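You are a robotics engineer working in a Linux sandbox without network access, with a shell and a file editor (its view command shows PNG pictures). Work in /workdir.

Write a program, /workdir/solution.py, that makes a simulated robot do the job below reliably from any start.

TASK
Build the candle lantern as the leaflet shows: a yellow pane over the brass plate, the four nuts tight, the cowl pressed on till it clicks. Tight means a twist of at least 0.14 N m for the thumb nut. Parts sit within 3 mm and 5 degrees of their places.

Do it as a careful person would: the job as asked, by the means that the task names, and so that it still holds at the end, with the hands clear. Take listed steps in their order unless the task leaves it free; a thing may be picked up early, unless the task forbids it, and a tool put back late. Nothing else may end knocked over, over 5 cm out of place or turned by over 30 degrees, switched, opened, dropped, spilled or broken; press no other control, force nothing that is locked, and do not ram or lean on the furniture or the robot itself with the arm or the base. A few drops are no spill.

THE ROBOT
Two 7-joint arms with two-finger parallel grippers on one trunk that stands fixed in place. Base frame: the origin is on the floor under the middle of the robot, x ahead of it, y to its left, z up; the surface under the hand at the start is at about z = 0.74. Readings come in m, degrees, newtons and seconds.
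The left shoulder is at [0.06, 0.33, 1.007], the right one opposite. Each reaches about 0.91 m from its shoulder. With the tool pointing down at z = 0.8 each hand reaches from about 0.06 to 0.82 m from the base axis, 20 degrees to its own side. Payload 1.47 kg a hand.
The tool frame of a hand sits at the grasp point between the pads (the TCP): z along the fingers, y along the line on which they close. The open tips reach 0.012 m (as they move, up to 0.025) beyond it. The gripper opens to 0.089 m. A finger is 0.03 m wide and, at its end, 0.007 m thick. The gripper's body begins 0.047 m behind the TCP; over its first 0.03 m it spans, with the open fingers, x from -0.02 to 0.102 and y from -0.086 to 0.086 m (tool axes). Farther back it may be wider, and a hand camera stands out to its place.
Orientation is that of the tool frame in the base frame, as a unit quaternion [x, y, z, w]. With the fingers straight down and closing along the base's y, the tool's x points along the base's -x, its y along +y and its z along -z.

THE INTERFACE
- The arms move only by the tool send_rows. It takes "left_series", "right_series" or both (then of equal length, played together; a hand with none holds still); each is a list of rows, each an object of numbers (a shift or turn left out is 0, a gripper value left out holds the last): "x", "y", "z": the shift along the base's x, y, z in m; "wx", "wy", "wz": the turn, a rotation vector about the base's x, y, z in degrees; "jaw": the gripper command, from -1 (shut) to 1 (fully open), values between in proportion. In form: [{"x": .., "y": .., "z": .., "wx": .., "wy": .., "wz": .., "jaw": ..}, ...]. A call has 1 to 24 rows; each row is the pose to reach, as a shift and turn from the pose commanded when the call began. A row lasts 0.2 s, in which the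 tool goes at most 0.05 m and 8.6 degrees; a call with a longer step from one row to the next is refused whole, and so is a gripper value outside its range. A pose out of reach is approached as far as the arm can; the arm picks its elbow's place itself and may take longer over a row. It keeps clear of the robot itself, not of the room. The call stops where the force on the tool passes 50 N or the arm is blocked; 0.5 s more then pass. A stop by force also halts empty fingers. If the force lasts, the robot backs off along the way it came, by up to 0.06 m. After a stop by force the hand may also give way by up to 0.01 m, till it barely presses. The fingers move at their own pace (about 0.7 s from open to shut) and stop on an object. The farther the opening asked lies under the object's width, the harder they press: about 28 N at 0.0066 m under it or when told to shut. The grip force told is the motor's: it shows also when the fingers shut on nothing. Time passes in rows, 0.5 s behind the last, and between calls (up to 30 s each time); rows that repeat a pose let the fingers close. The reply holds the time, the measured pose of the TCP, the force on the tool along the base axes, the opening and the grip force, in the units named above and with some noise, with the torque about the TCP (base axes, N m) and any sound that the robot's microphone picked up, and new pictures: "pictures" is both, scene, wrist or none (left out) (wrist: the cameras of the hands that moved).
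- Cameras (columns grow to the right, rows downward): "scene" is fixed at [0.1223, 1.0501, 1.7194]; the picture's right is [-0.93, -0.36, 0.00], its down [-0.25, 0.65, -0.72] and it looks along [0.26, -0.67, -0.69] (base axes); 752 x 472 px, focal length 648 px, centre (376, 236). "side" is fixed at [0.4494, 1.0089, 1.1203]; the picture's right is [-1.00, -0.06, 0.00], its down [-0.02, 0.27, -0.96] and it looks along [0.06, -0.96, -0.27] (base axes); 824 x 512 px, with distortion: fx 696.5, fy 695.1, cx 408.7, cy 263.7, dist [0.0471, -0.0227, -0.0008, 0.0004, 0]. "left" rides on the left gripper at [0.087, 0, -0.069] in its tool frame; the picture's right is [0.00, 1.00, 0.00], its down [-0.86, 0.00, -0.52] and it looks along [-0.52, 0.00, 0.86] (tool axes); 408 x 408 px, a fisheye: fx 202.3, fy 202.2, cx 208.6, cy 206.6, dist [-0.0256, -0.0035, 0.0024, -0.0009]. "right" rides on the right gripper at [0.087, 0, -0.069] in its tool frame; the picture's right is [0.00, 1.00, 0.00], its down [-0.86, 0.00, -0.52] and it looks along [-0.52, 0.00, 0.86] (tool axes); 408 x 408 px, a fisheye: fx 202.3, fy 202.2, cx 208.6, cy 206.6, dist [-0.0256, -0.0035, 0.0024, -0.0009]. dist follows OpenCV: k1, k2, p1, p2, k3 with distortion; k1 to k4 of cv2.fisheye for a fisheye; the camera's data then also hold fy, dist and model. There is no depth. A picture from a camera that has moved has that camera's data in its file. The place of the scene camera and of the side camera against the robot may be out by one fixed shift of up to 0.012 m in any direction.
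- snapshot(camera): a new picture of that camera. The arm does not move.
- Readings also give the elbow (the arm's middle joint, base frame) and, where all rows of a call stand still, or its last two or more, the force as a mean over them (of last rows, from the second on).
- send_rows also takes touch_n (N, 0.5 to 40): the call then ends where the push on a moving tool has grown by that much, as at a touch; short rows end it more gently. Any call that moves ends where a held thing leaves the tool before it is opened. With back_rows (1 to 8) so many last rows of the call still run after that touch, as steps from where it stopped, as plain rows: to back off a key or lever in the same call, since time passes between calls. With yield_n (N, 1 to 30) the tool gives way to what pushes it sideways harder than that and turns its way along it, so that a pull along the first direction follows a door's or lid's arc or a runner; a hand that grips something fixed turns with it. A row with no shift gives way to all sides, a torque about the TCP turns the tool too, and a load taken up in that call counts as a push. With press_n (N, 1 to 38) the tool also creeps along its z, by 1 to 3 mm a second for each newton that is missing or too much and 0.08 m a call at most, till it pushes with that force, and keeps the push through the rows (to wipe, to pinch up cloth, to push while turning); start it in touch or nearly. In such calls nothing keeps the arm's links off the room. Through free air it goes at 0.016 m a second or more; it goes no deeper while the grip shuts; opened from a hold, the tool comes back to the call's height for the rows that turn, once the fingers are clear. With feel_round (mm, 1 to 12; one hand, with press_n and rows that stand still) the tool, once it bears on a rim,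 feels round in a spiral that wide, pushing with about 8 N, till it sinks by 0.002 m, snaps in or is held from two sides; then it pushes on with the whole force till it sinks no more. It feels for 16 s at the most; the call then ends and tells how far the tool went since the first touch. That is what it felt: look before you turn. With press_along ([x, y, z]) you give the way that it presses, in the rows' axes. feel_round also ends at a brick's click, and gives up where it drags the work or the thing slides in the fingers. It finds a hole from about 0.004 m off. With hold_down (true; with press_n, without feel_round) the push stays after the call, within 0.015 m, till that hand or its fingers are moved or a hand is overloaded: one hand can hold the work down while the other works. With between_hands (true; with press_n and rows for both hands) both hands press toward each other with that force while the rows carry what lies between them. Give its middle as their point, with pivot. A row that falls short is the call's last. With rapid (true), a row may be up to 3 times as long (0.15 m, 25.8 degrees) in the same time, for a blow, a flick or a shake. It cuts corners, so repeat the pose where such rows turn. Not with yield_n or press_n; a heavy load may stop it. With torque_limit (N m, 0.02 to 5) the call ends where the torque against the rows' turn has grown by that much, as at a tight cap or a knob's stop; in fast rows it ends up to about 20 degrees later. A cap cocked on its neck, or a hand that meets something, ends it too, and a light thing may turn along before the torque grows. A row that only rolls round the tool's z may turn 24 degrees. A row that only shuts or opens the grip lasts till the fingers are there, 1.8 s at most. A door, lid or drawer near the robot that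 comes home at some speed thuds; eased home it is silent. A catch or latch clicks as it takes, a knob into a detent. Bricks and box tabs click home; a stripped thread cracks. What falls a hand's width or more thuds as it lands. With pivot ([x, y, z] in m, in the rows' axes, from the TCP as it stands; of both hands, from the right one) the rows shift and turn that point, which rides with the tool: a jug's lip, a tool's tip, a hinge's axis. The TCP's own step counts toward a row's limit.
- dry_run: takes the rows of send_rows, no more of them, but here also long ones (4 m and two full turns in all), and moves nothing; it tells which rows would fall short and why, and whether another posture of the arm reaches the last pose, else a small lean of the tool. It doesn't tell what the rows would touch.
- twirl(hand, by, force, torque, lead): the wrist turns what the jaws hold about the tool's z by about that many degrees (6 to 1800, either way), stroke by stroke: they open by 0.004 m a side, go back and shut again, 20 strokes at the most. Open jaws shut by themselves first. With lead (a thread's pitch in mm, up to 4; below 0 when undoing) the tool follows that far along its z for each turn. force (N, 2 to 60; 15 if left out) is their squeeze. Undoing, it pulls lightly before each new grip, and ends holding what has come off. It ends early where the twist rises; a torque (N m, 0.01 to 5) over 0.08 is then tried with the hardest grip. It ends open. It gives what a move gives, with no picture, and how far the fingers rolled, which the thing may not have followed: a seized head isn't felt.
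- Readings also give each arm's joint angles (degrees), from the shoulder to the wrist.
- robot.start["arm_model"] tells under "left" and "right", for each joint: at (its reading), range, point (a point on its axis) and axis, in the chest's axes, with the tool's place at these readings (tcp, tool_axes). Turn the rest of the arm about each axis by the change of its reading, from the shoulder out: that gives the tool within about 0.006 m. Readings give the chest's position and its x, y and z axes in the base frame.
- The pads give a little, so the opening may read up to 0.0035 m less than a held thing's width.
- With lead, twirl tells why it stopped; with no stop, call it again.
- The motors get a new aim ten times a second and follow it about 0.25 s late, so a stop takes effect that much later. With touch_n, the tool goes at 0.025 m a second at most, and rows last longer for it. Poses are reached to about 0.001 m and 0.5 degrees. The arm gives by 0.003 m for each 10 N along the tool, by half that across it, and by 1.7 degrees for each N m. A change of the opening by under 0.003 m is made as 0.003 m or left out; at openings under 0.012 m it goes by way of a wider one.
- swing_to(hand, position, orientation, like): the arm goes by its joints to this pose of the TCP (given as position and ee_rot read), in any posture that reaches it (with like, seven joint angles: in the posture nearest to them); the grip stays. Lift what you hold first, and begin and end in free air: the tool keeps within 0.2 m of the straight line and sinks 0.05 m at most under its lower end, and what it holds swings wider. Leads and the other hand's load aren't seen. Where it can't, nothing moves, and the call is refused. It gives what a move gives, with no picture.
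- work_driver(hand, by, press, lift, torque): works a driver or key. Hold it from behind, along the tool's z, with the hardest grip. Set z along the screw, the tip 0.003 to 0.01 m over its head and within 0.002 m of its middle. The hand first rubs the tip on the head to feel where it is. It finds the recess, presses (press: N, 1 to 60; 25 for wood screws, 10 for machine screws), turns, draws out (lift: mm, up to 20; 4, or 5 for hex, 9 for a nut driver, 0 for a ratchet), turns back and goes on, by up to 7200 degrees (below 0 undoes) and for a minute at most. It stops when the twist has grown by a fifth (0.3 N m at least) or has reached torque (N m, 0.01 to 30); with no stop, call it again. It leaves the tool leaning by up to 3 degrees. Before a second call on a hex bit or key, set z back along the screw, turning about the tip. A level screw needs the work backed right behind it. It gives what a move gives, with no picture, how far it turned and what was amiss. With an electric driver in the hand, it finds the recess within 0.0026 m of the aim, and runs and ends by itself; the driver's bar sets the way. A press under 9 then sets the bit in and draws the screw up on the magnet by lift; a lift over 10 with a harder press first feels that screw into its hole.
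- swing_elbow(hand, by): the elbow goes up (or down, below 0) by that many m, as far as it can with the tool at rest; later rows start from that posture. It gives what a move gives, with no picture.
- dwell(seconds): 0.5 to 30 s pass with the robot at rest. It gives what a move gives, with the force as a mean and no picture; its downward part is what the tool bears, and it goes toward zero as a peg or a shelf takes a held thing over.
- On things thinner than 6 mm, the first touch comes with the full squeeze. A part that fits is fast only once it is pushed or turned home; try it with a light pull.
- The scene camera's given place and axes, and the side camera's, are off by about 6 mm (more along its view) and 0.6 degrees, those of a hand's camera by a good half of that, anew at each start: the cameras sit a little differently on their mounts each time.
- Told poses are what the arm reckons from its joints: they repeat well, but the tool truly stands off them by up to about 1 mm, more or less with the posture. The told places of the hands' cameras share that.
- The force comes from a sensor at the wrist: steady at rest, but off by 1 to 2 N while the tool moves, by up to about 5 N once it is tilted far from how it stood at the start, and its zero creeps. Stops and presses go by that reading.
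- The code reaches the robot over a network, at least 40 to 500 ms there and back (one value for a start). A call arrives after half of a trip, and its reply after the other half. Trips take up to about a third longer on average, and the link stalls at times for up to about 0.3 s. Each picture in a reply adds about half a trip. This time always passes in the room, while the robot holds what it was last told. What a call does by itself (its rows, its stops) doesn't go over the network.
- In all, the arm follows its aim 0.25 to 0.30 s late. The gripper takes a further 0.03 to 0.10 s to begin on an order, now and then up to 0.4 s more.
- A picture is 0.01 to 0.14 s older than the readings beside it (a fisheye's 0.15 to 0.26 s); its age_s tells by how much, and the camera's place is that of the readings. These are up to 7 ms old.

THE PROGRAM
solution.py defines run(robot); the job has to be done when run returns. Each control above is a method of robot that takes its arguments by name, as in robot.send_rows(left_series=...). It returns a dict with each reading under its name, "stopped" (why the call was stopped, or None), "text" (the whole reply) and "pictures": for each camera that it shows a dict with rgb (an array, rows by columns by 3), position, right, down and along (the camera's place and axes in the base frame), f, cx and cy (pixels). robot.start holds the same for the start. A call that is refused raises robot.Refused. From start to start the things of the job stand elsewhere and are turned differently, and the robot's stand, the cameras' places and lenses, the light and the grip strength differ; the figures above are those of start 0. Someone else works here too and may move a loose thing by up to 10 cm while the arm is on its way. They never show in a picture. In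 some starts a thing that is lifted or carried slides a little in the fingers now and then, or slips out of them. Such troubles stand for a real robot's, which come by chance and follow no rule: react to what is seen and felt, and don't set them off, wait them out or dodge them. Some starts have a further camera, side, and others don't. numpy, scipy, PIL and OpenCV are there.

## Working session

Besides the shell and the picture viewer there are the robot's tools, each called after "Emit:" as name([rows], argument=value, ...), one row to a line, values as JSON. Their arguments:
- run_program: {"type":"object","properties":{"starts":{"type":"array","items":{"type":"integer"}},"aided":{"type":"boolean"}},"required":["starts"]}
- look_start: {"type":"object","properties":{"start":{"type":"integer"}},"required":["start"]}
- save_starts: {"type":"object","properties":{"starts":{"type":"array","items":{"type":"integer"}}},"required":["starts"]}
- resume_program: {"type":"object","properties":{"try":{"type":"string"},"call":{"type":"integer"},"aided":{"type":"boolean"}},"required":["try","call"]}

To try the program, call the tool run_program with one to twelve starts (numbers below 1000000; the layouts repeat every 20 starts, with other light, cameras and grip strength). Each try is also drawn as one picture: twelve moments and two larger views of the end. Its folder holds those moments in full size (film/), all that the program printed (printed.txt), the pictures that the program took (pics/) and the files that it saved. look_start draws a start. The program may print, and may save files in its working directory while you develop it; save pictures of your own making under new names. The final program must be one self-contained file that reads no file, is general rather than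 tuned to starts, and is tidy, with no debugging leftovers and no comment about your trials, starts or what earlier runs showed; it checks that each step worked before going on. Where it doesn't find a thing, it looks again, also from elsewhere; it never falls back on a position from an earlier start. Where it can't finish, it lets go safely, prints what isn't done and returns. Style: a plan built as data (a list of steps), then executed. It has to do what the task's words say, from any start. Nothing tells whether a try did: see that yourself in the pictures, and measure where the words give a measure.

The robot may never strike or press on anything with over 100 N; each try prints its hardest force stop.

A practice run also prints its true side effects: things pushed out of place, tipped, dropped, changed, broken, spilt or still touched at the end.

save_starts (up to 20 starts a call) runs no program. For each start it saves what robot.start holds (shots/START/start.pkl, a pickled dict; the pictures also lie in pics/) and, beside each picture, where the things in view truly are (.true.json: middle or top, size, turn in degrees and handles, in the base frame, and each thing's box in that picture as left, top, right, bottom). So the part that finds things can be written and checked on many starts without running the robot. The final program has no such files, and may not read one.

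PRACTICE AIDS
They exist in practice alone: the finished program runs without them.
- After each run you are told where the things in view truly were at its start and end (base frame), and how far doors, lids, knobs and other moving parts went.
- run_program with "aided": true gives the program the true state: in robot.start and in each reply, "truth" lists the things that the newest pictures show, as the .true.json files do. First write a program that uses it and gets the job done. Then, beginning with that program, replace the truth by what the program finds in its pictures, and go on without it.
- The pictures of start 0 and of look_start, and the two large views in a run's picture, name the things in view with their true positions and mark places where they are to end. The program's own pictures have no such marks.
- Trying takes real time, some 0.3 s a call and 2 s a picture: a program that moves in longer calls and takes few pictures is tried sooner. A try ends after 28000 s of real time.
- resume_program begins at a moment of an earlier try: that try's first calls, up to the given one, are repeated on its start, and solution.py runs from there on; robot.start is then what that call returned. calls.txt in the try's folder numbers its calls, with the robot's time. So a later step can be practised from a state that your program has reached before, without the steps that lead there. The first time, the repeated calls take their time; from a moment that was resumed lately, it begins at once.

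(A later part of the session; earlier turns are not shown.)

```bash
cd /workdir && cat src/g_bench.py
```

```text
# ---------------------------------------------------------------------------
# The bench: what is where, moving over it, and looking
# ---------------------------------------------------------------------------

PARK = (0.28, 0.5, 1.05)
SURVEY = {"left": [(0.36, 0.44, -45), (0.54, 0.42, -135), (0.54, 0.20, 135), (0.36, 0.24, 45)],
          "right": [(0.36, -0.38, 45), (0.54, -0.36, 135), (0.54, -0.14, -135), (0.36, -0.12, -45)]}
SURVEY_HEIGHT = 1.0
KIT = (BASE, FRAME, HOOD, CANDLE, POST, TEAL_PANE, YELLOW_PANE, DISH, COWL, NUT)


def area_around(point, radius):
    return np.maximum(point[:2] - radius, SEARCH_AREA[0]), np.minimum(point[:2] + radius, SEARCH_AREA[1])


class Bench:
    def __init__(self, robot):
        self.robot = robot
        self.hands = [Hand(robot, "left"), Hand(robot, "right")]
        self.parts, self.base = [], None
        self.table = SEARCH_AREA
        self.field = None       # an outline round the kit as it was laid out

    def standing(self, *without):
        return [part for part in self.parts if not part.held and part not in without]

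    def lantern(self):
        return [part for part in self.parts if part.seat is not None]

    def loose(self, *kinds):
        return [part for part in self.standing() if part.kind in kinds and part.seat is None]

    def scene(self, *without):
        return scene_of(self.standing(*without))

    # Moving

    def clearance(self, tool, gap, *without):
        """The room between the gripper and the table or the things on it, up to 30 mm."""
        gripper = gripper_shape(gap)
        corners = apply(tool, gripper.corners())
        room = [0.03, 20 * (corners[:, 2].min() - TABLE_HEIGHT)]
        for part in self.standing(*without):
            if min(room) < 0:
                break
            if part.kind is LEAFLET:
                room.append(part.shape.distance(apply(inverse(part.value), corners)).min() - 8 * MM)
            elif apart(part.value, tool) < 0.35:
                local = apply(inverse(tool) @ part.value, part.cloud)
                room.append(gripper.distance(local[np.hypot(local[:, 0], local[:, 1]) < 0.14]).min(initial=1.0))
                if corners[:, 2].min() < part.top and room[-1] < 0.07:
                    room.append(part.shape.distance(apply(inverse(part.value), corners)).min())
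        return min(room)

    def travel_height(self, below=0.025):
        """The height of the TCP at which what hangs this far below it clears everything."""
        tops = [part.top for part in self.standing() if part.kind is not LEAFLET]
        return max(tops + [TABLE_HEIGHT + 0.1]) + 0.03 + below

    def cost(self, hand, tool, gap, below, *without):
        """How awkward it is to come down to this pose, at the last along the fingers; infinite if it cannot be done."""
        near = drawn_back(tool, 0.05)
        above = at_height(near, max(tool[2, 3], self.travel_height(below)))
        if not (hand.reaches(tool) and hand.reaches(above)):
            return math.inf
        room = math.inf
        for stage in (tool, near, above):
            room = min(room, self.clearance(stage, gap, *without))
            if room < 0.6 * MM:
                return math.inf
        roll = abs(hand.roll(tool)) / 120
        return 0.01 / room + 0.2 * roll + roll ** 4 + max(0.0, hand.stretch(above) - 0.6) / 0.02 + lean_of(tool) / 10

    def other(self, hand):
        return self.hands[hand is self.hands[0]]

    def rise(self, hand):
        height = self.travel_height(hand.hanging())
        if hand.tool[2, 3] < height - 3 * MM:
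            hand.move(at_height(hand.aim, height))

    def travel(self, hand, goal, jaw=None):
        """Bring the hand to where it is over goal and clear of everything, with the other hand out of the way."""
        self.park(self.other(hand))
        self.cross(hand, at_height(goal, max(self.travel_height(hand.hanging(goal)), goal[2, 3])), jaw)

    def cross(self, hand, goal, jaw=None):
        """Go over everything to goal. A hand that leans far is only turned while upright, or its wrist would flip."""
        self.rise(hand)
        if lean_of(hand.aim) > 30 and abs(wrap(yaw_of(goal) - yaw_of(hand.aim))) > 10:
            hand.move(hand.within_reach(unleaned(hand.aim)))
        if lean_of(goal) > 30 and abs(wrap(yaw_of(goal) - yaw_of(hand.aim))) > 10:
            hand.move(hand.within_reach(unleaned(goal)), jaw=jaw, aloft=True)
        hand.move(goal, jaw=jaw, aloft=True)

    def park(self, hand):
        goal = downward(PARK[0], hand.side * PARK[1], PARK[2], 180)
        if apart(hand.tool, goal) > 0.02:
            self.cross(hand, goal)

    # Looking

    def survey(self):
        """Pictures of the whole table, from both hands."""
        views = []
        for hand in self.hands:
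            for x, y, yaw in SURVEY[hand.name]:
                self.travel(hand, downward(x, y, SURVEY_HEIGHT, yaw), jaw=1.0)
                views.append(hand.look())
        return views

    def look_from(self, spot, bearing, distance):
        """A picture of spot from this side of it, as a list that is empty if no hand gets there."""
        eye = spot[:2] + distance * pose(yaw=bearing)[:2, 0]
        hands = [hand for hand in self.hands if hand.held] or sorted(self.hands, key=lambda hand: math.dist(hand.tool[:2, 3], eye))
        for hand, swivel in itertools.product(hands, (0, 35, -35)):
            tool = downward(*eye, self.travel_height(hand.hanging()), bearing + 180 + swivel) @ pose(-MOUNT[0, 3])
            if hand.reaches(tool, EASY_REACH) and math.dist(tool[:2, 3], hand.shoulder[:2]) > 0.2 and self.clearance(tool, OPEN) > 0.02:
                with contextlib.suppress(OutOfReach):
                    self.travel(hand, tool, None if hand.held else 1.0)
                    return [hand.look()]
        return []

    def look_around(self, spot, distance=0.14, first=180):
        return [view for bearing in SIDES for view in self.look_from(spot, first + bearing, distance)]

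    def refine(self, views, parts, extra=(), reaches=(5.0, 3.0, 1.5, 1.0)):
        unknowns = [view.slack for view in views] + list(extra)
        fit([(view, parts) for view in views], unknowns, self.scene(*parts), reaches)

    def find_kit(self):
        """Find every part, and with their help how the cameras sit on the hands."""
        for hand in reversed(self.hands):
            hand.swing(downward(0.36, hand.side * 0.44, PARK[2], 180))
        views, mounts = self.survey(), [hand.mount for hand in self.hands]
        self.parts = find_leaflet(views)
        large = []
        for kind in KIT[:4]:
            likely = (Part(kind, place) for _, place in candidates(views, kind, TABLE_HEIGHT, SEARCH_AREA))
            large += itertools.islice((part for part in likely if not part.overlaps(self.parts + large)), 1)
        for part in large:
            part.rest(4 * MM, 5)
        self.refine(views, large, mounts, (8.0, 6.0, 4.0, 2.5, 1.5))
        self.find_missing(views)
        for part in self.loose(*KIT):
            part.rest(4 * MM, 5)
        self.refine(views, self.loose(*KIT), mounts, (3.0, 1.5, 1.0))
        dbg("mounts", *[offset_from(MOUNT, mount.value) * S6 for mount in mounts])
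        self.parts, self.table = find_leaflet(views) + self.loose(*KIT), find_table(views)
        for bearing in (180, 270, 0, 90):
            if self.missing():
                views = views + [view for y in (0.4, 0.05, -0.3) for view in self.look_from(np.array([0.46, y]), bearing, 0.12)]
                self.find_missing(views)
        if self.missing():
            raise Trouble("not found: " + ", ".join(kind.name for kind in self.missing()))
        self.place_racks()
        corners = np.vstack([apply(part.value, part.shape.corners()) for part in self.parts if part.kind is not LEAFLET])
        self.field = cv2.convexHull(corners[:, :2].astype(np.float32))
        for post in self.loose(POST):
            self.find_grooves(views, post)

    def missing(self):
        """The kind of each part that is not accounted for."""
        return [kind for kind in KIT for _ in range(kind.count - sum(part.kind is kind for part in self.parts))]

    def find_missing(self, views):
        for kind in dict.fromkeys(self.missing()):
            self.parts += recognise(views, kind, self.standing(), self.missing().count(kind))

    def place_racks(self):
        """The racks are under the posts and the panes."""
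        for rack, kinds, across in ((POST_RACK, (POST,), 0), (PANE_RACK, PANES, 90)):
            spots = np.array([part.value[:2, 3] for part in self.loose(*kinds)])
            along = np.linalg.svd(spots - spots.mean(0))[2][0]
            yaw = math.degrees(math.atan2(along[1], along[0])) + across
            self.parts.append(Part(rack, pose(*spots.mean(0), TABLE_HEIGHT, yaw)))

    def find_grooves(self, views, post):
        """Turn the post's frame to where the pictures show its grooves; returns how clearly they do."""
        scores = groove_scores(views, post, self.scene(post))
        post.value = post.value @ pose(yaw=SIDES[scores.argmax()])
        dbg("grooves", scores)
        return np.diff(np.sort(scores))[-1]

    def find_plate(self, views):
        """Turn the base's frame so that the brass plate is on its -y side, or opposite, which serves as well."""
        tried = set()
        while True:
            scores = plate_scores(views, self.base, self.scene(self.base))
            on_x, on_y = scores[::2].max(), scores[1::2].max()
            dbg("plate", scores * 100)
            if abs(on_x - on_y) > 0.02 and (max(on_x, on_y) > 0.015 or min(on_x, on_y) < -0.015):
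                break
            if len(tried) == 4:
                raise Trouble("the brass plate is not to be seen")
            side = max(set(range(4)) - tried, key=lambda side: scores[side])
            tried.add(side)
            views = views + self.look_from(self.base.middle, yaw_of(self.base.value) + SIDES[side], HALF + 0.14)
        if on_x > on_y:
            self.move_lantern(self.base.value @ pose(yaw=90))

    def move_lantern(self, place):
        for part in self.lantern():
            part.value = place @ part.seat

    def sight_lantern(self, views):
        """Follow the lantern as a whole, then let each of its parts settle; returns whether it is there."""
        parts, back = self.lantern(), inverse(self.base.value)
        shape = Shape()
        for part in parts:
            shape.add(part.shape, back @ part.value)
        level = pose(*self.base.value[:2, 3], TABLE_HEIGHT, yaw_of(self.base.value))
        whole = Body(shape, level, (3 * MM, 3 * MM, 0.2 * MM), (*LEVEL, 3))
        others, slacks = self.scene(*parts) + views[-1].load, [view.slack for view in views]
        fit([(view, [whole]) for view in views], slacks, others, (6.0, 4.0, 2.5, 1.5))
        if whole.support < 0.5:
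            dbg("LANTERN LOST", whole)
            return False
        for part in parts:
            part.value = whole.value @ part.seat
            play, tilt, twist = (0.05, 0.02, 0.05) if part is self.base else (0.5, 0.35, 1.5) if part.kind is POST else (0.7, 0.05, 0.7)
            part.expect(np.array([play, play, 0.3]) * MM, (tilt, tilt, twist))
        fit([(view, parts) for view in views], slacks, others, (2.0, 1.5, 1.0))
        dbg("lantern", self.base, round(whole.support, 2))
        return True

    def seek_lantern(self):
        """Find the lantern again after it has been moved."""
        slab = next((part for part in self.lantern() if part.kind is FRAME), self.base)
        for distance in (0.14, 0.22):
            old, views = self.base.value, self.look_around(self.base.middle, distance)
            area = area_around(self.base.middle, distance + 0.1)
            for _, place in candidates(views, slab.kind, TABLE_HEIGHT + slab.seat[2, 3], area)[:4]:
                yaw = yaw_of(old) + wrap(yaw_of(place) - yaw_of(old), 90)
                self.move_lantern(pose(*place[:2, 3], TABLE_HEIGHT, yaw))
                if self.sight_lantern(views):
                    return
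            self.move_lantern(old)
        raise Trouble("the lantern is not to be found")

    def review(self, views, area):
        """Bring what is known about the things in the area up to date, and forget those that are no longer there."""
        def shown(part):
            return np.all((area[0] < part.middle[:2]) & (part.middle[:2] < area[1])) and len(best_views(views, part)) > 1

        if self.base and shown(self.base) and not self.sight_lantern(views):
            self.seek_lantern()
        for part in filter(shown, self.loose(*KIT)):
            if polish(views, part, self.scene(part), 3 * MM) < LIKELY or part.support < 0.4:
                dbg("gone", part)
                self.parts.remove(part)

    def seek(self, spot):
        """Look round spot, and then over the whole table, until every part is accounted for."""
        for area in ([] if spot is None else [area_around(spot, 0.2)]) + [self.table]:
            views = self.survey() if area is self.table else self.look_around(spot)
            self.review(views, area)
            for kind in self.missing():
                part = hunt(views, kind, self.standing(), area, self.table)
                if part.rating > 0.1:
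                    closer = part.views[:4] + self.look_around(part.middle, 0.11, 135)
                    part = hunt(closer, kind, self.standing(), area_around(part.middle, 0.1), self.table, [part.value])
                    self.parts += [part] if part.rating > 0.38 else []
            for post in self.loose(POST):
                self.find_grooves(post.views, post)
            if not self.missing():
                return
```

```bash
cd /workdir && cat src/h_builder.py src/i_plan.py
```

```text
# ---------------------------------------------------------------------------
# Handling the parts
# ---------------------------------------------------------------------------

MEETING = np.array([0.43, -0.1, 0.98])      # where one hand gives a part to the other
STROKE = 150.0          # how far the wrist rolls to either side of its middle
PITCH = 0.8 * MM
TWIST = 0.145           # N m: a nut that holds this much at rest is tight
HOLD = 7.0              # N: the push that keeps the lantern from turning with a nut


def tactics(kind):
    """For each attempt at fitting a part: where to set it down (mm, mm, degrees from the aim), and whether to feel round."""
    if kind in PANES:
        return [([(0, 0, 0), (0, 0.7, 0), (0, -0.7, 0), (0, 0, 1), (0, 0, -1), (2, 0, 0), (-2, 0, 0)], False)] * 2
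    near, wide = ([(0, 0, 0)] + [(x, y, 0) for x, y in polygon(radius, sides=6)[[3, 0, 2, 5, 4, 1]]] for radius in (0.8, 1.4))
    feeling = (near[:2], True)
    if kind in (POST, HOOD):
        return [feeling] * 4
    return [feeling] * (kind is COWL) + [(near, False), (wide, False), feeling, feeling]


@dataclass
class Seat:
    """Where a part belongs, in the base's frame."""
    kind: Kind
    place: np.ndarray
    entry: float            # the height of its foot where it first meets the lantern
    host: Kind = BASE       # the sort of part that takes it
    proud: float = 0.0      # how far above its place it comes to rest if it is only set on
    push: float = 0.0       # the force that clicks it home from there

    def places(self):
        return [self.place @ pose(yaw=yaw) for yaw in np.arange(0, 360, self.kind.period or 30)]


@dataclass
class Way:
    """How a part gets from where it is to a place."""
    cost: float
    hand: Hand = None
    grip: Grip = None
    index: int = 0


class Builder(Bench):
    def __init__(self, robot):
        super().__init__(robot)
        self.barred = []    # a hand and a pose, for each grip that has failed
        self.dragged = []   # where a part lay and which way it was pulled, for each pull

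    # Choosing

    def reach_cost(self, hand, part, grip, *without):
        tool = part.value @ grip.place
        if lean_of(tool) > MOST_LEAN or any(other is hand and np.allclose(tool[:3, :3], barred[:3, :3], atol=0.15)
                                            and math.dist(tool[:3, 3], barred[:3, 3]) < 8 * MM for other, barred in self.barred):
            return math.inf
        return grip.doubt + self.cost(hand, tool, grip.width + grip.room, max(0.025, grip.place[2, 3]), part, *without)

    def ways(self, part, places, leans=(0,)):
        """The best way to take the part to one of places."""
        best = Way(math.inf)
        for hand in self.hands:
            placing = {}
            for grip in (grip for lean in leans for grip in part.kind.grips(lean)):
                cost = self.reach_cost(hand, part, grip)
                for index, tool in enumerate(place @ grip.place for place in places if cost < best.cost):
                    key = (np.round(tool, 4) + 0.0).tobytes()
                    if key not in placing:
                        placing[key] = self.cost(hand, tool, grip.width + 10 * MM, grip.place[2, 3], part)
                    if cost + placing[key] < best.cost:
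                        best = Way(cost + placing[key], hand, grip, index)
        return best

    def any_way(self, part, grips, *without):
        """The best of these ways to take hold of a part, however it lies; its frame is flipped to suit."""
        best, values = Way(math.inf), [part.value @ flip for flip in part.kind.flips]
        for grip, index, hand in itertools.product([*part.kind.grips(), *grips], range(len(values)), self.hands):
            part.value = values[index]
            if grip.doubt + lean_of(part.value @ grip.place) / 10 < best.cost:
                best = min(best, Way(self.reach_cost(hand, part, grip, *without), hand, grip, index), key=lambda way: way.cost)
        part.value = values[best.index]
        return best

    def free_spots(self, part, radius, near):
        """Places on the table for the part, those with the most room and nearest to near first."""
        spots = [spot for spot in np.mgrid[0.28:0.69:0.015, -0.3:0.46:0.015].reshape(2, -1).T
                 if cv2.pointPolygonTest(self.field, tuple(spot), True) > radius]
        things = np.vstack([apply(other.value, other.cloud[other.cloud[:, 2] < 0.1][::3])[:, :2] for other in self.standing(part)])
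        room = np.array([np.linalg.norm(things - spot, axis=1).min() for spot in spots]) - radius
        rating = np.minimum(room, 0.06) - 0.05 * np.linalg.norm(spots - near[:2], axis=1)
        return [pose(*spots[i], TABLE_HEIGHT) for i in np.argsort(-rating) if room[i] > 0.012]

    def occupant(self, seat):
        return next((part for part in self.lantern() if part.kind is seat.kind and apart(part.seat, seat.place) < 5 * MM), None)

    # Picking up and putting down

    def sight(self, views, part, spread):
        """Fit the part to pictures taken on the way to it."""
        if part.seat is not None:
            if not self.sight_lantern(views):
                raise Lost("the lantern is not where it was", spot=part.middle)
            return
        before = part.middle
        part.rest(spread, spread / MM, 0.5 * MM)
        self.refine(views, [part], reaches=(7.0, 4.0, 2.5, 1.5, 1.0))
        share = cover(views[-1:], part, self.scene(part))
        dbg("sight", part, round(share, 2), (part.middle - before) * 1000)
        if not (part.support > 0.4 and share > 0.1 and part.support + share > 0.9):
            raise Lost(f"the {part.kind.name} is not where it was", part, before)

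    def look_beside(self, hand, tool, distance, jaw=None):
        """A picture from over this pose of the tool, but to one side, so that the fingers do not hide what is there."""
        tools = [at_height(unleaned(tool), self.travel_height()) @ pose(0, side * distance) for side in (1, -1)]
        tool = min(tools, key=lambda tool: (not hand.reaches(tool), self.clearance(tool, OPEN) < 0.01, hand.stretch(tool)))
        self.travel(hand, hand.within_reach(tool), jaw)
        return hand.look()

    def reach_for(self, hand, part, grip):
        """Bring the open fingers round the part, looking twice on the way."""
        flat = part.kind in PANES and grip.width < 5 * MM       # the camera will see it edge on
        depth = tip_reach(grip.width) - apply(inverse(grip.place), part.shape.corners())[:, 2].min()

        def short_of_it(distance):
            return drawn_back(part.value @ grip.place, distance)

        views = [self.look_beside(hand, short_of_it(0.0), 0.1 if flat else 0.04, jaw_for(grip.width + grip.room))]
        self.sight(views, part, 4 * MM)
        self.travel(hand, short_of_it(depth + 0.02))
        hand.lower([(short_of_it(depth + 0.02)[2, 3], 0.01)], TOUCH)
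        views.append(hand.look())
        self.sight(views, part, MM if flat else 2 * MM)
        if part.kind is POST and not part.astray:
            before = part.value
            self.find_grooves(part.views + views, part)
            if not np.allclose(part.value, before):
                raise Trouble("the post's grooves face another way")
        hand.move(short_of_it(depth + 0.012), 0.01)
        if hand.advance(short_of_it(0.0), 0.01) > 2.5 * MM:
            hand.move(short_of_it(depth + 0.012), 0.01)
            raise Lost(f"the fingers met something on the way to the {part.kind.name}", part)

    def grasp(self, hand, part, grip):
        hand.shut()
        dbg("shut", hand.gap, hand.force)
        if abs(hand.gap + 0.5 * MM - grip.width) > min(3 * MM, 0.5 * grip.width):
            hand.open(grip.width + grip.room)
            raise Lost(f"the {part.kind.name} is not between the fingers", part, hand.tool[:3, 3])

    def take(self, hand, part, grip, place):
        """Shut the fingers on the part, which is at place; the pads centre it and square it up."""
        self.grasp(hand, part, grip)
        off = offset_from(hand.tool, place @ grip.place) * [1, 0, 1, 0, 1, 0]
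        part.grasp = part.value = nudged(np.eye(4), off) @ inverse(grip.place)
        part.held, hand.held, hand.span = True, part, grip.width

    def pick(self, way, part):
        hand, tool, astray = way.hand, part.value @ way.grip.place, part.astray
        try:
            self.reach_for(hand, part, way.grip)
            self.take(hand, part, way.grip, part.value)
        except Trouble as trouble:
            if astray or isinstance(trouble, OutOfReach):
                self.barred.append((hand, tool))
            raise
        dbg("LIFT", part.kind.name, hand.reply["t"], hand.tool[:3, 3])
        hand.move(drawn_back(hand.aim, 0.02), 0.007)
        self.rise(hand)

    def release(self, hand):
        part = hand.held
        part.value, part.held, hand.held = hand.tool @ part.value, False, None
        hand.open(hand.span + 10 * MM)

    def put_down(self, hand, goal):
        """Set the held part on the table, where it stands if the tool is at goal and it has not slid."""
        part = hand.held
        self.travel(hand, goal)
        hand.lower([(goal[2, 3] + 0.025, 0.01), (goal[2, 3] - 8 * MM, 1.5 * MM)], TOUCH)
        dbg("put down, short", (hand.tool[2, 3] - goal[2, 3]) * 1000)
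        if not hand.stopped or hand.tool[2, 3] - goal[2, 3] > 0.04:
            raise Trouble(f"the {part.kind.name} does not come down on the table")
        self.release(hand)
        part.value = goal @ part.grasp
        if hand.span < 4 * MM:      # a pane on its edge is steadied till the fingers are off it
            hand.open(hand.span + 3 * MM)
            dbg("NOTE steadied", hand.gap * 1000, hand.force)
            hand.move(drawn_back(hand.aim, 0.05), 0.007)
        self.rise(hand)
        self.seek(part.middle)

    def set_aside(self, hand):
        """Stand the held part on a free spot; if the grip does not allow that, lay it there."""
        part = hand.held
        place = np.eye(4) if can_stand(inverse(part.grasp), hand.span) else laid(part.kind, FLIP @ part.grasp, [])
        tool, points = place @ inverse(part.grasp), apply(place, part.cloud)
        lowest = min(points[:, 2].min(), apply(tool, gripper_shape(hand.span + 0.02).corners())[:, 2].min() - 0.2 * MM)
        tool, points = shifted(tool, *-points.mean(0)[:2], -lowest), points - points.mean(0)
        for spot in self.free_spots(part, 0.85 * np.hypot(*points[:, :2].T).max(), hand.tool[:3, 3]):
            goals = [spot @ pose(yaw=yaw) @ tool for yaw in range(0, 360, 30)]
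            costs = [self.cost(hand, goal, hand.span + 0.02, tool[2, 3]) for goal in goals]
            if min(costs) < 4 + lean_of(tool) / 10:
                return self.put_down(hand, goals[np.argmin(costs)])
        raise Trouble(f"there is no room for the {part.kind.name}")

    def relay(self, part, suits, turns):
        """Set the part down elsewhere on the table, at a spot that suits what is to follow."""
        for spot in self.free_spots(part, 0.85 * np.hypot(*part.cloud[:, :2].T).max(), part.middle):
            places = [spot @ pose(yaw=yaw_of(part.value) + yaw) for yaw in turns]
            if suits(places[0]):
                way = self.ways(part, places)
                if way.cost > 4:
                    way = self.ways(part, places, (0, 12, -12, 24, -24))
                if way.hand:
                    dbg("RELAY", part.kind.name, way.hand.name, way.cost, lean_of(way.grip.place), spot[:2, 3])
                    self.pick(way, part)
                    return self.put_down(way.hand, places[way.index] @ inverse(part.grasp))
        if not self.retrieve(part):
            raise Trouble(f"the {part.kind.name} cannot be brought within reach")

    # Putting a fallen part back on its feet

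    def hand_over(self, giver):
        """Give a part that is held by its side or its foot to the other hand, which takes it from its top."""
        part, kind, taker = giver.held, giver.held.kind, self.other(giver)
        lean = 90 if tilt_of(part.value) < 45 else 45

        def leaned(hand, yaw):
            return turn([-hand.side * lean, 0, 0]) @ downward(0, 0, 0, hand.side * yaw)

        tool, part.value = next((leaned(giver, yaw), part.value @ flip) for yaw in (90, 180, -90) for flip in kind.flips
                                if (leaned(giver, yaw) @ part.value @ flip)[:3, 2] @ leaned(taker, 0)[:3, 2] < -0.9
                                and inverse(part.value @ flip)[2, 3] < kind.centre[2] + 3 * MM)
        self.travel(giver, shifted(tool, *(MEETING - apply(tool @ part.value, UP * kind.waist))))
        place, camera = giver.tool @ part.value, leaned(taker, 90 if lean == 90 else -90)[:3, 0] + [0.05, 0, 0]
        grip = max(kind.grips(above=kind.waist + 1.2 * MM), key=lambda grip: (place @ grip.place)[:3, 0] @ camera)
        goal, empty = place @ grip.place, taker
        self.cross(taker, drawn_back(goal, 0.12), jaw_for(grip.width + 8 * MM))
        try:
            taker.move(drawn_back(goal, kind.height - kind.waist + 0.01), 0.02)
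            taker.advance(drawn_back(goal, 6 * MM), 5 * MM)
            short = taker.advance(goal, MM)
            dbg("NOTE over", kind.name, short * 1000, taker.force, bool(taker.stopped))
            if taker.stopped:
                taker.send([drawn_back(taker.aim, MM)] * 2)
            self.take(taker, part, grip, place)
            giver.held, empty = None, giver
            giver.open(giver.span + 10 * MM)
        finally:
            empty.move(drawn_back(empty.aim, 0.12), 0.02)
            self.park(empty)
        return taker

    def pulls(self, part):
        """Shifts along the table by which the part gains room and at most brushes past things, the best first."""
        own, middle = apply(part.value, part.cloud), part.middle
        things = np.vstack([apply(other.value, other.cloud) for other in self.standing(part)])
        things = things[np.linalg.norm(things - middle, axis=1) < 0.28]
        higher, low = things[:, 2] > own[:, 2:] + 2 * MM, things[:, 2] < TABLE_HEIGHT + 0.04

        def room(spot):
            free = (np.linalg.norm(things[:, :2] - spot[:2], axis=1) + 0.04 * low).min(initial=0.11)
            return min(free, 0.2 + cv2.pointPolygonTest(self.field, tuple(spot[:2]), True), *(spot[:2] - self.table[0]))

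        gains = []
        for along, across in (pose(yaw=heading)[:3, :2].T for heading in ROUND):
            if any(math.dist(spot, middle) < 8 * MM and way @ along > 0.8 for spot, way in self.dragged):
                continue
            ahead, aside = (things @ axis - (own @ axis)[:, None] for axis in (along, across))
            met = np.where(higher & (ahead > 0) & (np.abs(aside) < 2 * MM), ahead, np.inf).min(0)
            squarely = 1 - np.abs(aside.max(0) + aside.min(0)) / np.ptp(own @ across)
            for length in np.arange(0.02, 0.17, 0.02):
                gain = room(middle + length * along) - room(middle) - 0.1 * length - 0.08 * squarely[met < length].max(initial=0)
< truncated lines 278-362 >
...e):
        """Bring the held part close over its place; returns the tool's pose with it seated."""
        part, views = hand.held, []
        hover = seat.entry + 6 * MM - place[2, 3]
        for _ in range(5):
            views = views[-1:] + [hand.look()]
            self.sight_held(views[-1], part)
            if not self.sight_lantern(views):
                self.seek_lantern()
                self.travel(hand, self.base.value @ place @ inverse(part.value))
                views = []
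                continue
            goal = self.entrance(seat, place) @ inverse(views[-1].slack.value @ shifted(part.value, x=part.kind.parallax))
            shift, rotation = difference(goal, hand.tool)
            dbg("error", shift * 1000, rotation)
            if -shift[2] < hover + 0.02 and np.linalg.norm(shift[:2]) < 3 * MM:
                return goal
            hand.move(at_height(goal, max(hand.aim[2, 3], goal[2, 3] + hover)))
            hand.lower([(goal[2, 3] + hover, 0.01)], TOUCH)
        raise Trouble(f"the {part.kind.name} cannot be lined up")

    def insert(self, hand, seat, place):
        """Lower the held part into its place. Where it meets an edge, it is set down beside that, or feels its way."""
        part = hand.held
        self.travel(hand, self.base.value @ place @ inverse(part.value))
        corners, rim = part.shape.corners(), seat.entry - place[2, 3] - seat.proud
        edge = -math.inf        # the greatest height at which the hand has been stopped

        def sunk():
            """Whether the part is in, allowing for a slide in the fingers that the camera has not shown."""
            short = hand.tool[2, 3] - seated - seat.proud
            dbg("lowered, short", short * 1000, hand.force, hand.torque, bool(hand.stopped))
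            return short < np.clip(0.45 * rim, 1.6 * MM, 0.03) or edge - hand.tool[2, 3] > max(rim - 1.5 * MM, 2 * MM)

        for hops, feels in tactics(part.kind):
            goal = self.aim(hand, seat, place)
            foot = apply(part.value, corners[corners[:, 2] < corners[:, 2].min() + 0.1 * MM])
            seated, slid = goal[2, 3], max(0.0, (part.value - part.grasp)[2, 3])
            entry = seated + seat.entry - place[2, 3]
            legs = [(entry + 1.5 * MM, 2 * MM), (entry - 4.5 * MM, 0.7 * MM), (seated + 5 * MM, 0.01), (seated - slid - 4 * MM, 1.5 * MM)]
            for x, y, yaw in hops:
                hand.settle(at_height(goal @ pose(x * MM, y * MM, 0, yaw), max(entry, edge) + 5 * MM), foot)
                hand.lower(legs, 3.0)
                edge = max(edge, hand.tool[2, 3])
                if feels and not sunk():
                    hand.feel(3 * MM)
                    hand.lower(legs[2:], 3.0)
                if sunk() and (part.kind is not POST or self.find_pocket(hand, seated)):
                    return
                hand.move(at_height(hand.aim, max(entry, edge) + 5 * MM), 0.007)
        raise Trouble(f"the {part.kind.name} does not go in")

    def find_pocket(self, hand, seated):
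        """Work a post that is down its rod into the square pocket; seated is the hand's height to be expected then."""
        if abs(hand.tool[2, 3] - seated) < 0.7 * MM or hand.feel(1.5 * MM) > 2 * MM:
            return True
        above, plate = shifted(hand.aim, z=5 * MM), None
        for twist in (12.0, 0.0, 2.0, -2.0):        # turned askew, it tells the height of the plate
            hand.move(at_height(hand.aim, above[2, 3]), 0.007)
            hand.move(above @ pose(yaw=twist))
            hand.lower([(above[2, 3] - 12 * MM, MM)], 3.0)
            dbg("lowered, pocket", (hand.tool[2, 3] - seated) * 1000)
            if plate is None:
                plate = hand.tool[2, 3]
            elif plate - hand.tool[2, 3] > 2 * MM or hand.feel(1.5 * MM) > 2 * MM:
                return True
        return False

    def press(self, hand, part, force):
        """Push down on the part, listening for its click."""
        hand.heard = ""
        hand.lower([(hand.tool[2, 3] - 16 * MM, MM)], force)
        part.fast = "snap" in hand.heard
        dbg("pressed", part.fast, hand.tool[:3, 3] * 1000, hand.force, say(hand.reply))
        for _ in range(6):
            if hand.force[2] > 4.0:
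                hand.send([shifted(hand.aim, z=hand.force[2] * 0.3 * MM)] * 2)

    def confirm(self, hand, part):
        """Look whether the part sits in its place; if that is not plain at once, from all sides."""
        views = [self.look_beside(hand, hand.aim, 0.04)]
        if not self.sight_lantern(views):
            self.seek_lantern()
        share = cover(views, part, self.scene(part))
        dbg("confirm", part, round(share, 2), offset_from(self.base.value @ part.seat, part.value) * S6)
        if part.support > 0.55 and part.support + share > 0.8:
            return
        views = self.look_around(part.middle)
        self.sight_lantern(views)
        part.expect(3 * MM, 4)
        self.refine(views, [part])
        off = offset_from(self.base.value @ part.seat, part.value)
        dbg("NOTE confirm", part, off * S6)
        if part.support < 0.4 or np.linalg.norm(off[:3]) > 2.8 * MM or np.degrees(np.linalg.norm(off[3:])) > 4:
            raise Lost(f"the {part.kind.name} is not in its place", part)

    def choose(self, seat):
        """A part for the seat and a way to it; the part is first set down nearer if no hand reaches both."""
        def suits(place):
            way = self.ways(Part(seat.kind, place), places)
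            return way.cost < 6 and way.hand.reaches(at_height(place @ way.grip.place, self.travel_height(way.grip.place[2, 3])), EASY_REACH)

        for _ in range(3):
            parts, places = self.loose(seat.kind), [self.base.value @ place for place in seat.places()]
            if not parts:
                raise Lost(f"no {seat.kind.name} is to be found")
            way, part = min(((self.ways(part, places), part) for part in parts), key=lambda pair: pair[0].cost)
            if way.hand:
                return way, part
            part = min(parts, key=lambda part: apart(part.value, self.base.value))
            self.relay(part, suits, range(0, 360, 45))
        raise Trouble(f"no hand can bring the {seat.kind.name} to its place")

    def install(self, seat):
        if self.occupant(seat):
            return
        way, part = self.choose(seat)
        place = seat.places()[way.index]
        dbg("STEP", seat.kind.name, "-", "-", way.hand.name, way.cost)
        self.pick(way, part)
        self.insert(way.hand, seat, place)
        if seat.push:
            self.press(way.hand, part, seat.push)
        self.release(way.hand)
        part.seat = shifted(place, z=0.0 if part.fast else seat.proud)
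        part.value = self.base.value @ part.seat
        self.confirm(way.hand, part)

    def go_to(self, part):
        """The way to grip a part on the lantern."""
        way = self.ways(part, [part.value])
        if not way.hand:
            raise Trouble(f"no hand reaches the {part.kind.name}")
        return way

    def tighten(self, seat):
        """Turn the nut down, stroke by stroke, until the twist says that it is tight."""
        nut = self.occupant(seat)
        way = self.go_to(nut)
        hand, idle = way.hand, []
        self.reach_for(hand, nut, way.grip)
        centre, before, turned = shifted(hand.aim, z=-nut.seat[2, 3]), self.base.value, 0.0

        def regrip():
            """Go back by eighths of a turn, which brings the pads onto flats again."""
            hand.open(NUT.width + 10 * MM)
            hand.twist(-45 * ((STROKE - hand.wrist) // 45), 23)
            idle.append(hand.torque[2])
            hand.move(downward(*centre[:2, 3], centre[2, 3] + max(nut.seat[2, 3], seat.place[2, 3] + 2 * MM), yaw_of(hand.tool)))
            idle.append(hand.torque[2])
            self.grasp(hand, nut, way.grip)

        for _ in range(16):
            regrip()
            start = hand.wrist
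            if not nut.fast:
                hand.twist(start + STROKE, 12.6, press_n=HOLD, torque_limit=0.1)
            turned += start - hand.wrist
            nut.seat = at_height(nut.seat, max(seat.place[2, 3], nut.seat[2, 3] - PITCH * (start - hand.wrist) / 360))
            if hand.stopped or nut.fast:
                regrip()
                nut.fast = self.draw_up(hand, np.mean(idle[-6:]))
                if nut.fast:
                    break
        hand.open(NUT.width + 10 * MM)
        if not nut.fast:
            raise Trouble("the nut does not get tight")
        nut.seat = at_height(nut.seat, seat.place[2, 3])
        self.confirm(hand, nut)
        dbg("NOTE nut", nut.fast, round(turned), offset_from(before, self.base.value)[[0, 1, 5]] * S6[[0, 1, 5]])

    def draw_up(self, hand, idle):
        """Turn on in small steps until a little after the twist, read at rest, is that of a tight nut."""
        twists, gaps = [], []
        for _ in range(30):
            hand.send([hand.aim @ pose(yaw=angle) for angle in (1, 2, 3, 3)], press_n=HOLD)
            twists.append(hand.torque[2] - idle)
            gaps.append(hand.gap)
            if len(twists) > 4 and np.mean(twists[-5:-2]) > TWIST:
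                dbg("drawn", " ".join(f"{t * 100:.0f}/{g * 1000 - 20:.1f}" for t, g in zip(twists, gaps)))
                return True
        dbg("drawn NOT", " ".join(f"{t * 100:.0f}/{g * 1000 - 20:.1f}" for t, g in zip(twists, gaps)))
        return False

    def click(self, seat):
        """If the cowl has not clicked in the fingers, push it home with the fingertips on its dome."""
        cowl = self.occupant(seat)
        if cowl.fast:
            return
        way = self.go_to(cowl)
        hand = way.hand
        self.travel(hand, cowl.value @ way.grip.place, jaw=-1.0)
        self.sight([hand.look()], cowl, 2 * MM)
        goal = at_height(cowl.value @ way.grip.place, cowl.top + tip_reach(0.0))
        self.travel(hand, goal)
        hand.lower([(goal[2, 3] + 8 * MM, 0.01), (goal[2, 3] - 0.012, MM)], TOUCH)
        self.press(hand, cowl, 35)
        if not cowl.fast:
            raise Trouble("the cowl does not click")
        cowl.seat = seat.place
        self.confirm(hand, cowl)

    def bring_base(self):
        """See that the hand that serves the racks reaches all over the base."""
        rack = np.mean([part.middle for part in self.loose(POST, *PANES)], 0)
        hand = min(self.hands, key=lambda hand: math.dist(hand.shoulder, rack))

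        def suits(place, limit=EASY_REACH):
            return all(hand.stretch(downward(*apply(place, (x, y, 0))[:2], self.travel_height(0.08), 0)) < limit for x, y in CORNERS)

        for _ in range(3):
            if BASE in self.missing():
                raise Lost("the base is not to be found")
            base = next(part for part in self.parts if part.kind is BASE)
            if suits(base.value, FULL_REACH - 5 * MM) and not base.astray:
                self.base, base.seat = base, np.eye(4)
                return self.find_plate(base.views)
            self.relay(base, suits, (0,))
        raise Trouble("the base does not stay within reach")

    # Getting over a trouble

    def free(self, hand):
        self.rise(hand)
        if hand.held:
            self.set_aside(hand)

    def recover(self, trouble):
        """Free the hands, and find out afresh what has changed."""
        lost = isinstance(trouble, Lost)
        if lost and trouble.part in self.parts and not any(hand.held is trouble.part for hand in self.hands):
            self.parts.remove(trouble.part)
        for hand in self.hands:
            self.free(hand)
        if lost:
            self.seek(trouble.spot)

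    def withdraw(self):
        """Put down whatever is still held, and take the hands clear."""
        for hand in self.hands:
            with contextlib.suppress(Trouble, self.robot.Refused):
                self.free(hand)
            with contextlib.suppress(Trouble, self.robot.Refused):
                self.park(hand)

    def carry_out(self, step):
        """Do the step, and after a trouble put things in order and try again."""
        trouble = None
        for _ in range(8):
            try:
                if trouble:
                    self.recover(trouble)
                self.tidy()
                return step.action(self, *step.arguments)
            except Trouble as new:
                dbg("TROUBLE", type(new).__name__, new)
                print("trouble:", new)
                trouble = new
        raise trouble


# ---------------------------------------------------------------------------
# The plan
# ---------------------------------------------------------------------------

RECESS, POCKET = 13 * MM, 13 * MM
POST_TOP = POCKET + POST_LENGTH
FRAME_TOP = POST_TOP + FRAME_THICKNESS
HOOD_FOOT = FRAME_TOP - 6.5 * MM
COWL_FOOT = HOOD_FOOT + 41 * MM


@dataclass
class Step:
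    name: str
    action: object
    arguments: tuple = ()


def make_plan():
    """The leaflet's steps, in the frame of a base whose brass plate is on its -y side."""
    def fit_in(name, *seat):
        return Step(name, Builder.install, (Seat(*seat),))

    plan = [Step("find the parts", Builder.find_kit),
            Step("have the base within reach and find its brass plate", Builder.bring_base),
            fit_in("the dish into the recess", DISH, pose(z=RECESS), PLATE_TOP),
            fit_in("the candle into the dish", CANDLE, pose(z=RECESS + 3 * MM), RECESS + 16 * MM, DISH)]
    for i, (x, y) in enumerate(CORNERS):
        plan.append(fit_in(f"post {i + 1} over its rod", POST, pose(x, y, POCKET, 180 + 90 * i), ROD_TOP))
    for i, (kind, yaw) in enumerate([(YELLOW_PANE, 0), (YELLOW_PANE, 180), (TEAL_PANE, 90), (TEAL_PANE, 270)]):
        plan.append(fit_in(f"{kind.name} {i % 2 + 1} into its grooves", kind, pose(yaw=yaw) @ pose(0, -ROD, PLATE_TOP), POST_TOP, POST))
    plan.append(fit_in("the frame over the rods", FRAME, pose(z=POST_TOP), ROD_TOP))
    for i, (x, y) in enumerate(CORNERS[::2] + CORNERS[1::2]):
        plan.append(fit_in(f"nut {i + 1} onto its rod", NUT, pose(x, y, FRAME_TOP), ROD_TOP, BASE, 5 * MM))
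        plan.append(Step(f"nut {i + 1} tight", Builder.tighten, plan[-1].arguments))
    plan.append(fit_in("the hood into the frame", HOOD, pose(z=HOOD_FOOT), FRAME_TOP, FRAME))
    plan.append(fit_in("the cowl onto the chimney", COWL, pose(z=COWL_FOOT), HOOD_FOOT + 50 * MM, HOOD, 1.5 * MM, 25.0))
    plan.append(Step("the cowl clicked home", Builder.click, plan[-1].arguments))
    return plan


def run(robot):
    builder, plan, done = Builder(robot), make_plan(), 0
    try:
        if STATE:
            restore(builder, STATE); done = STATE["step"]
        for step in plan[done:]:
            keep(builder, done)
            builder.carry_out(step)
            done += 1
    except (Trouble, robot.Refused) as trouble:
        print(f"Stopped, as {trouble}. Not done: " + "; ".join(step.name for step in plan[done:done + 1]))
    builder.withdraw()
```

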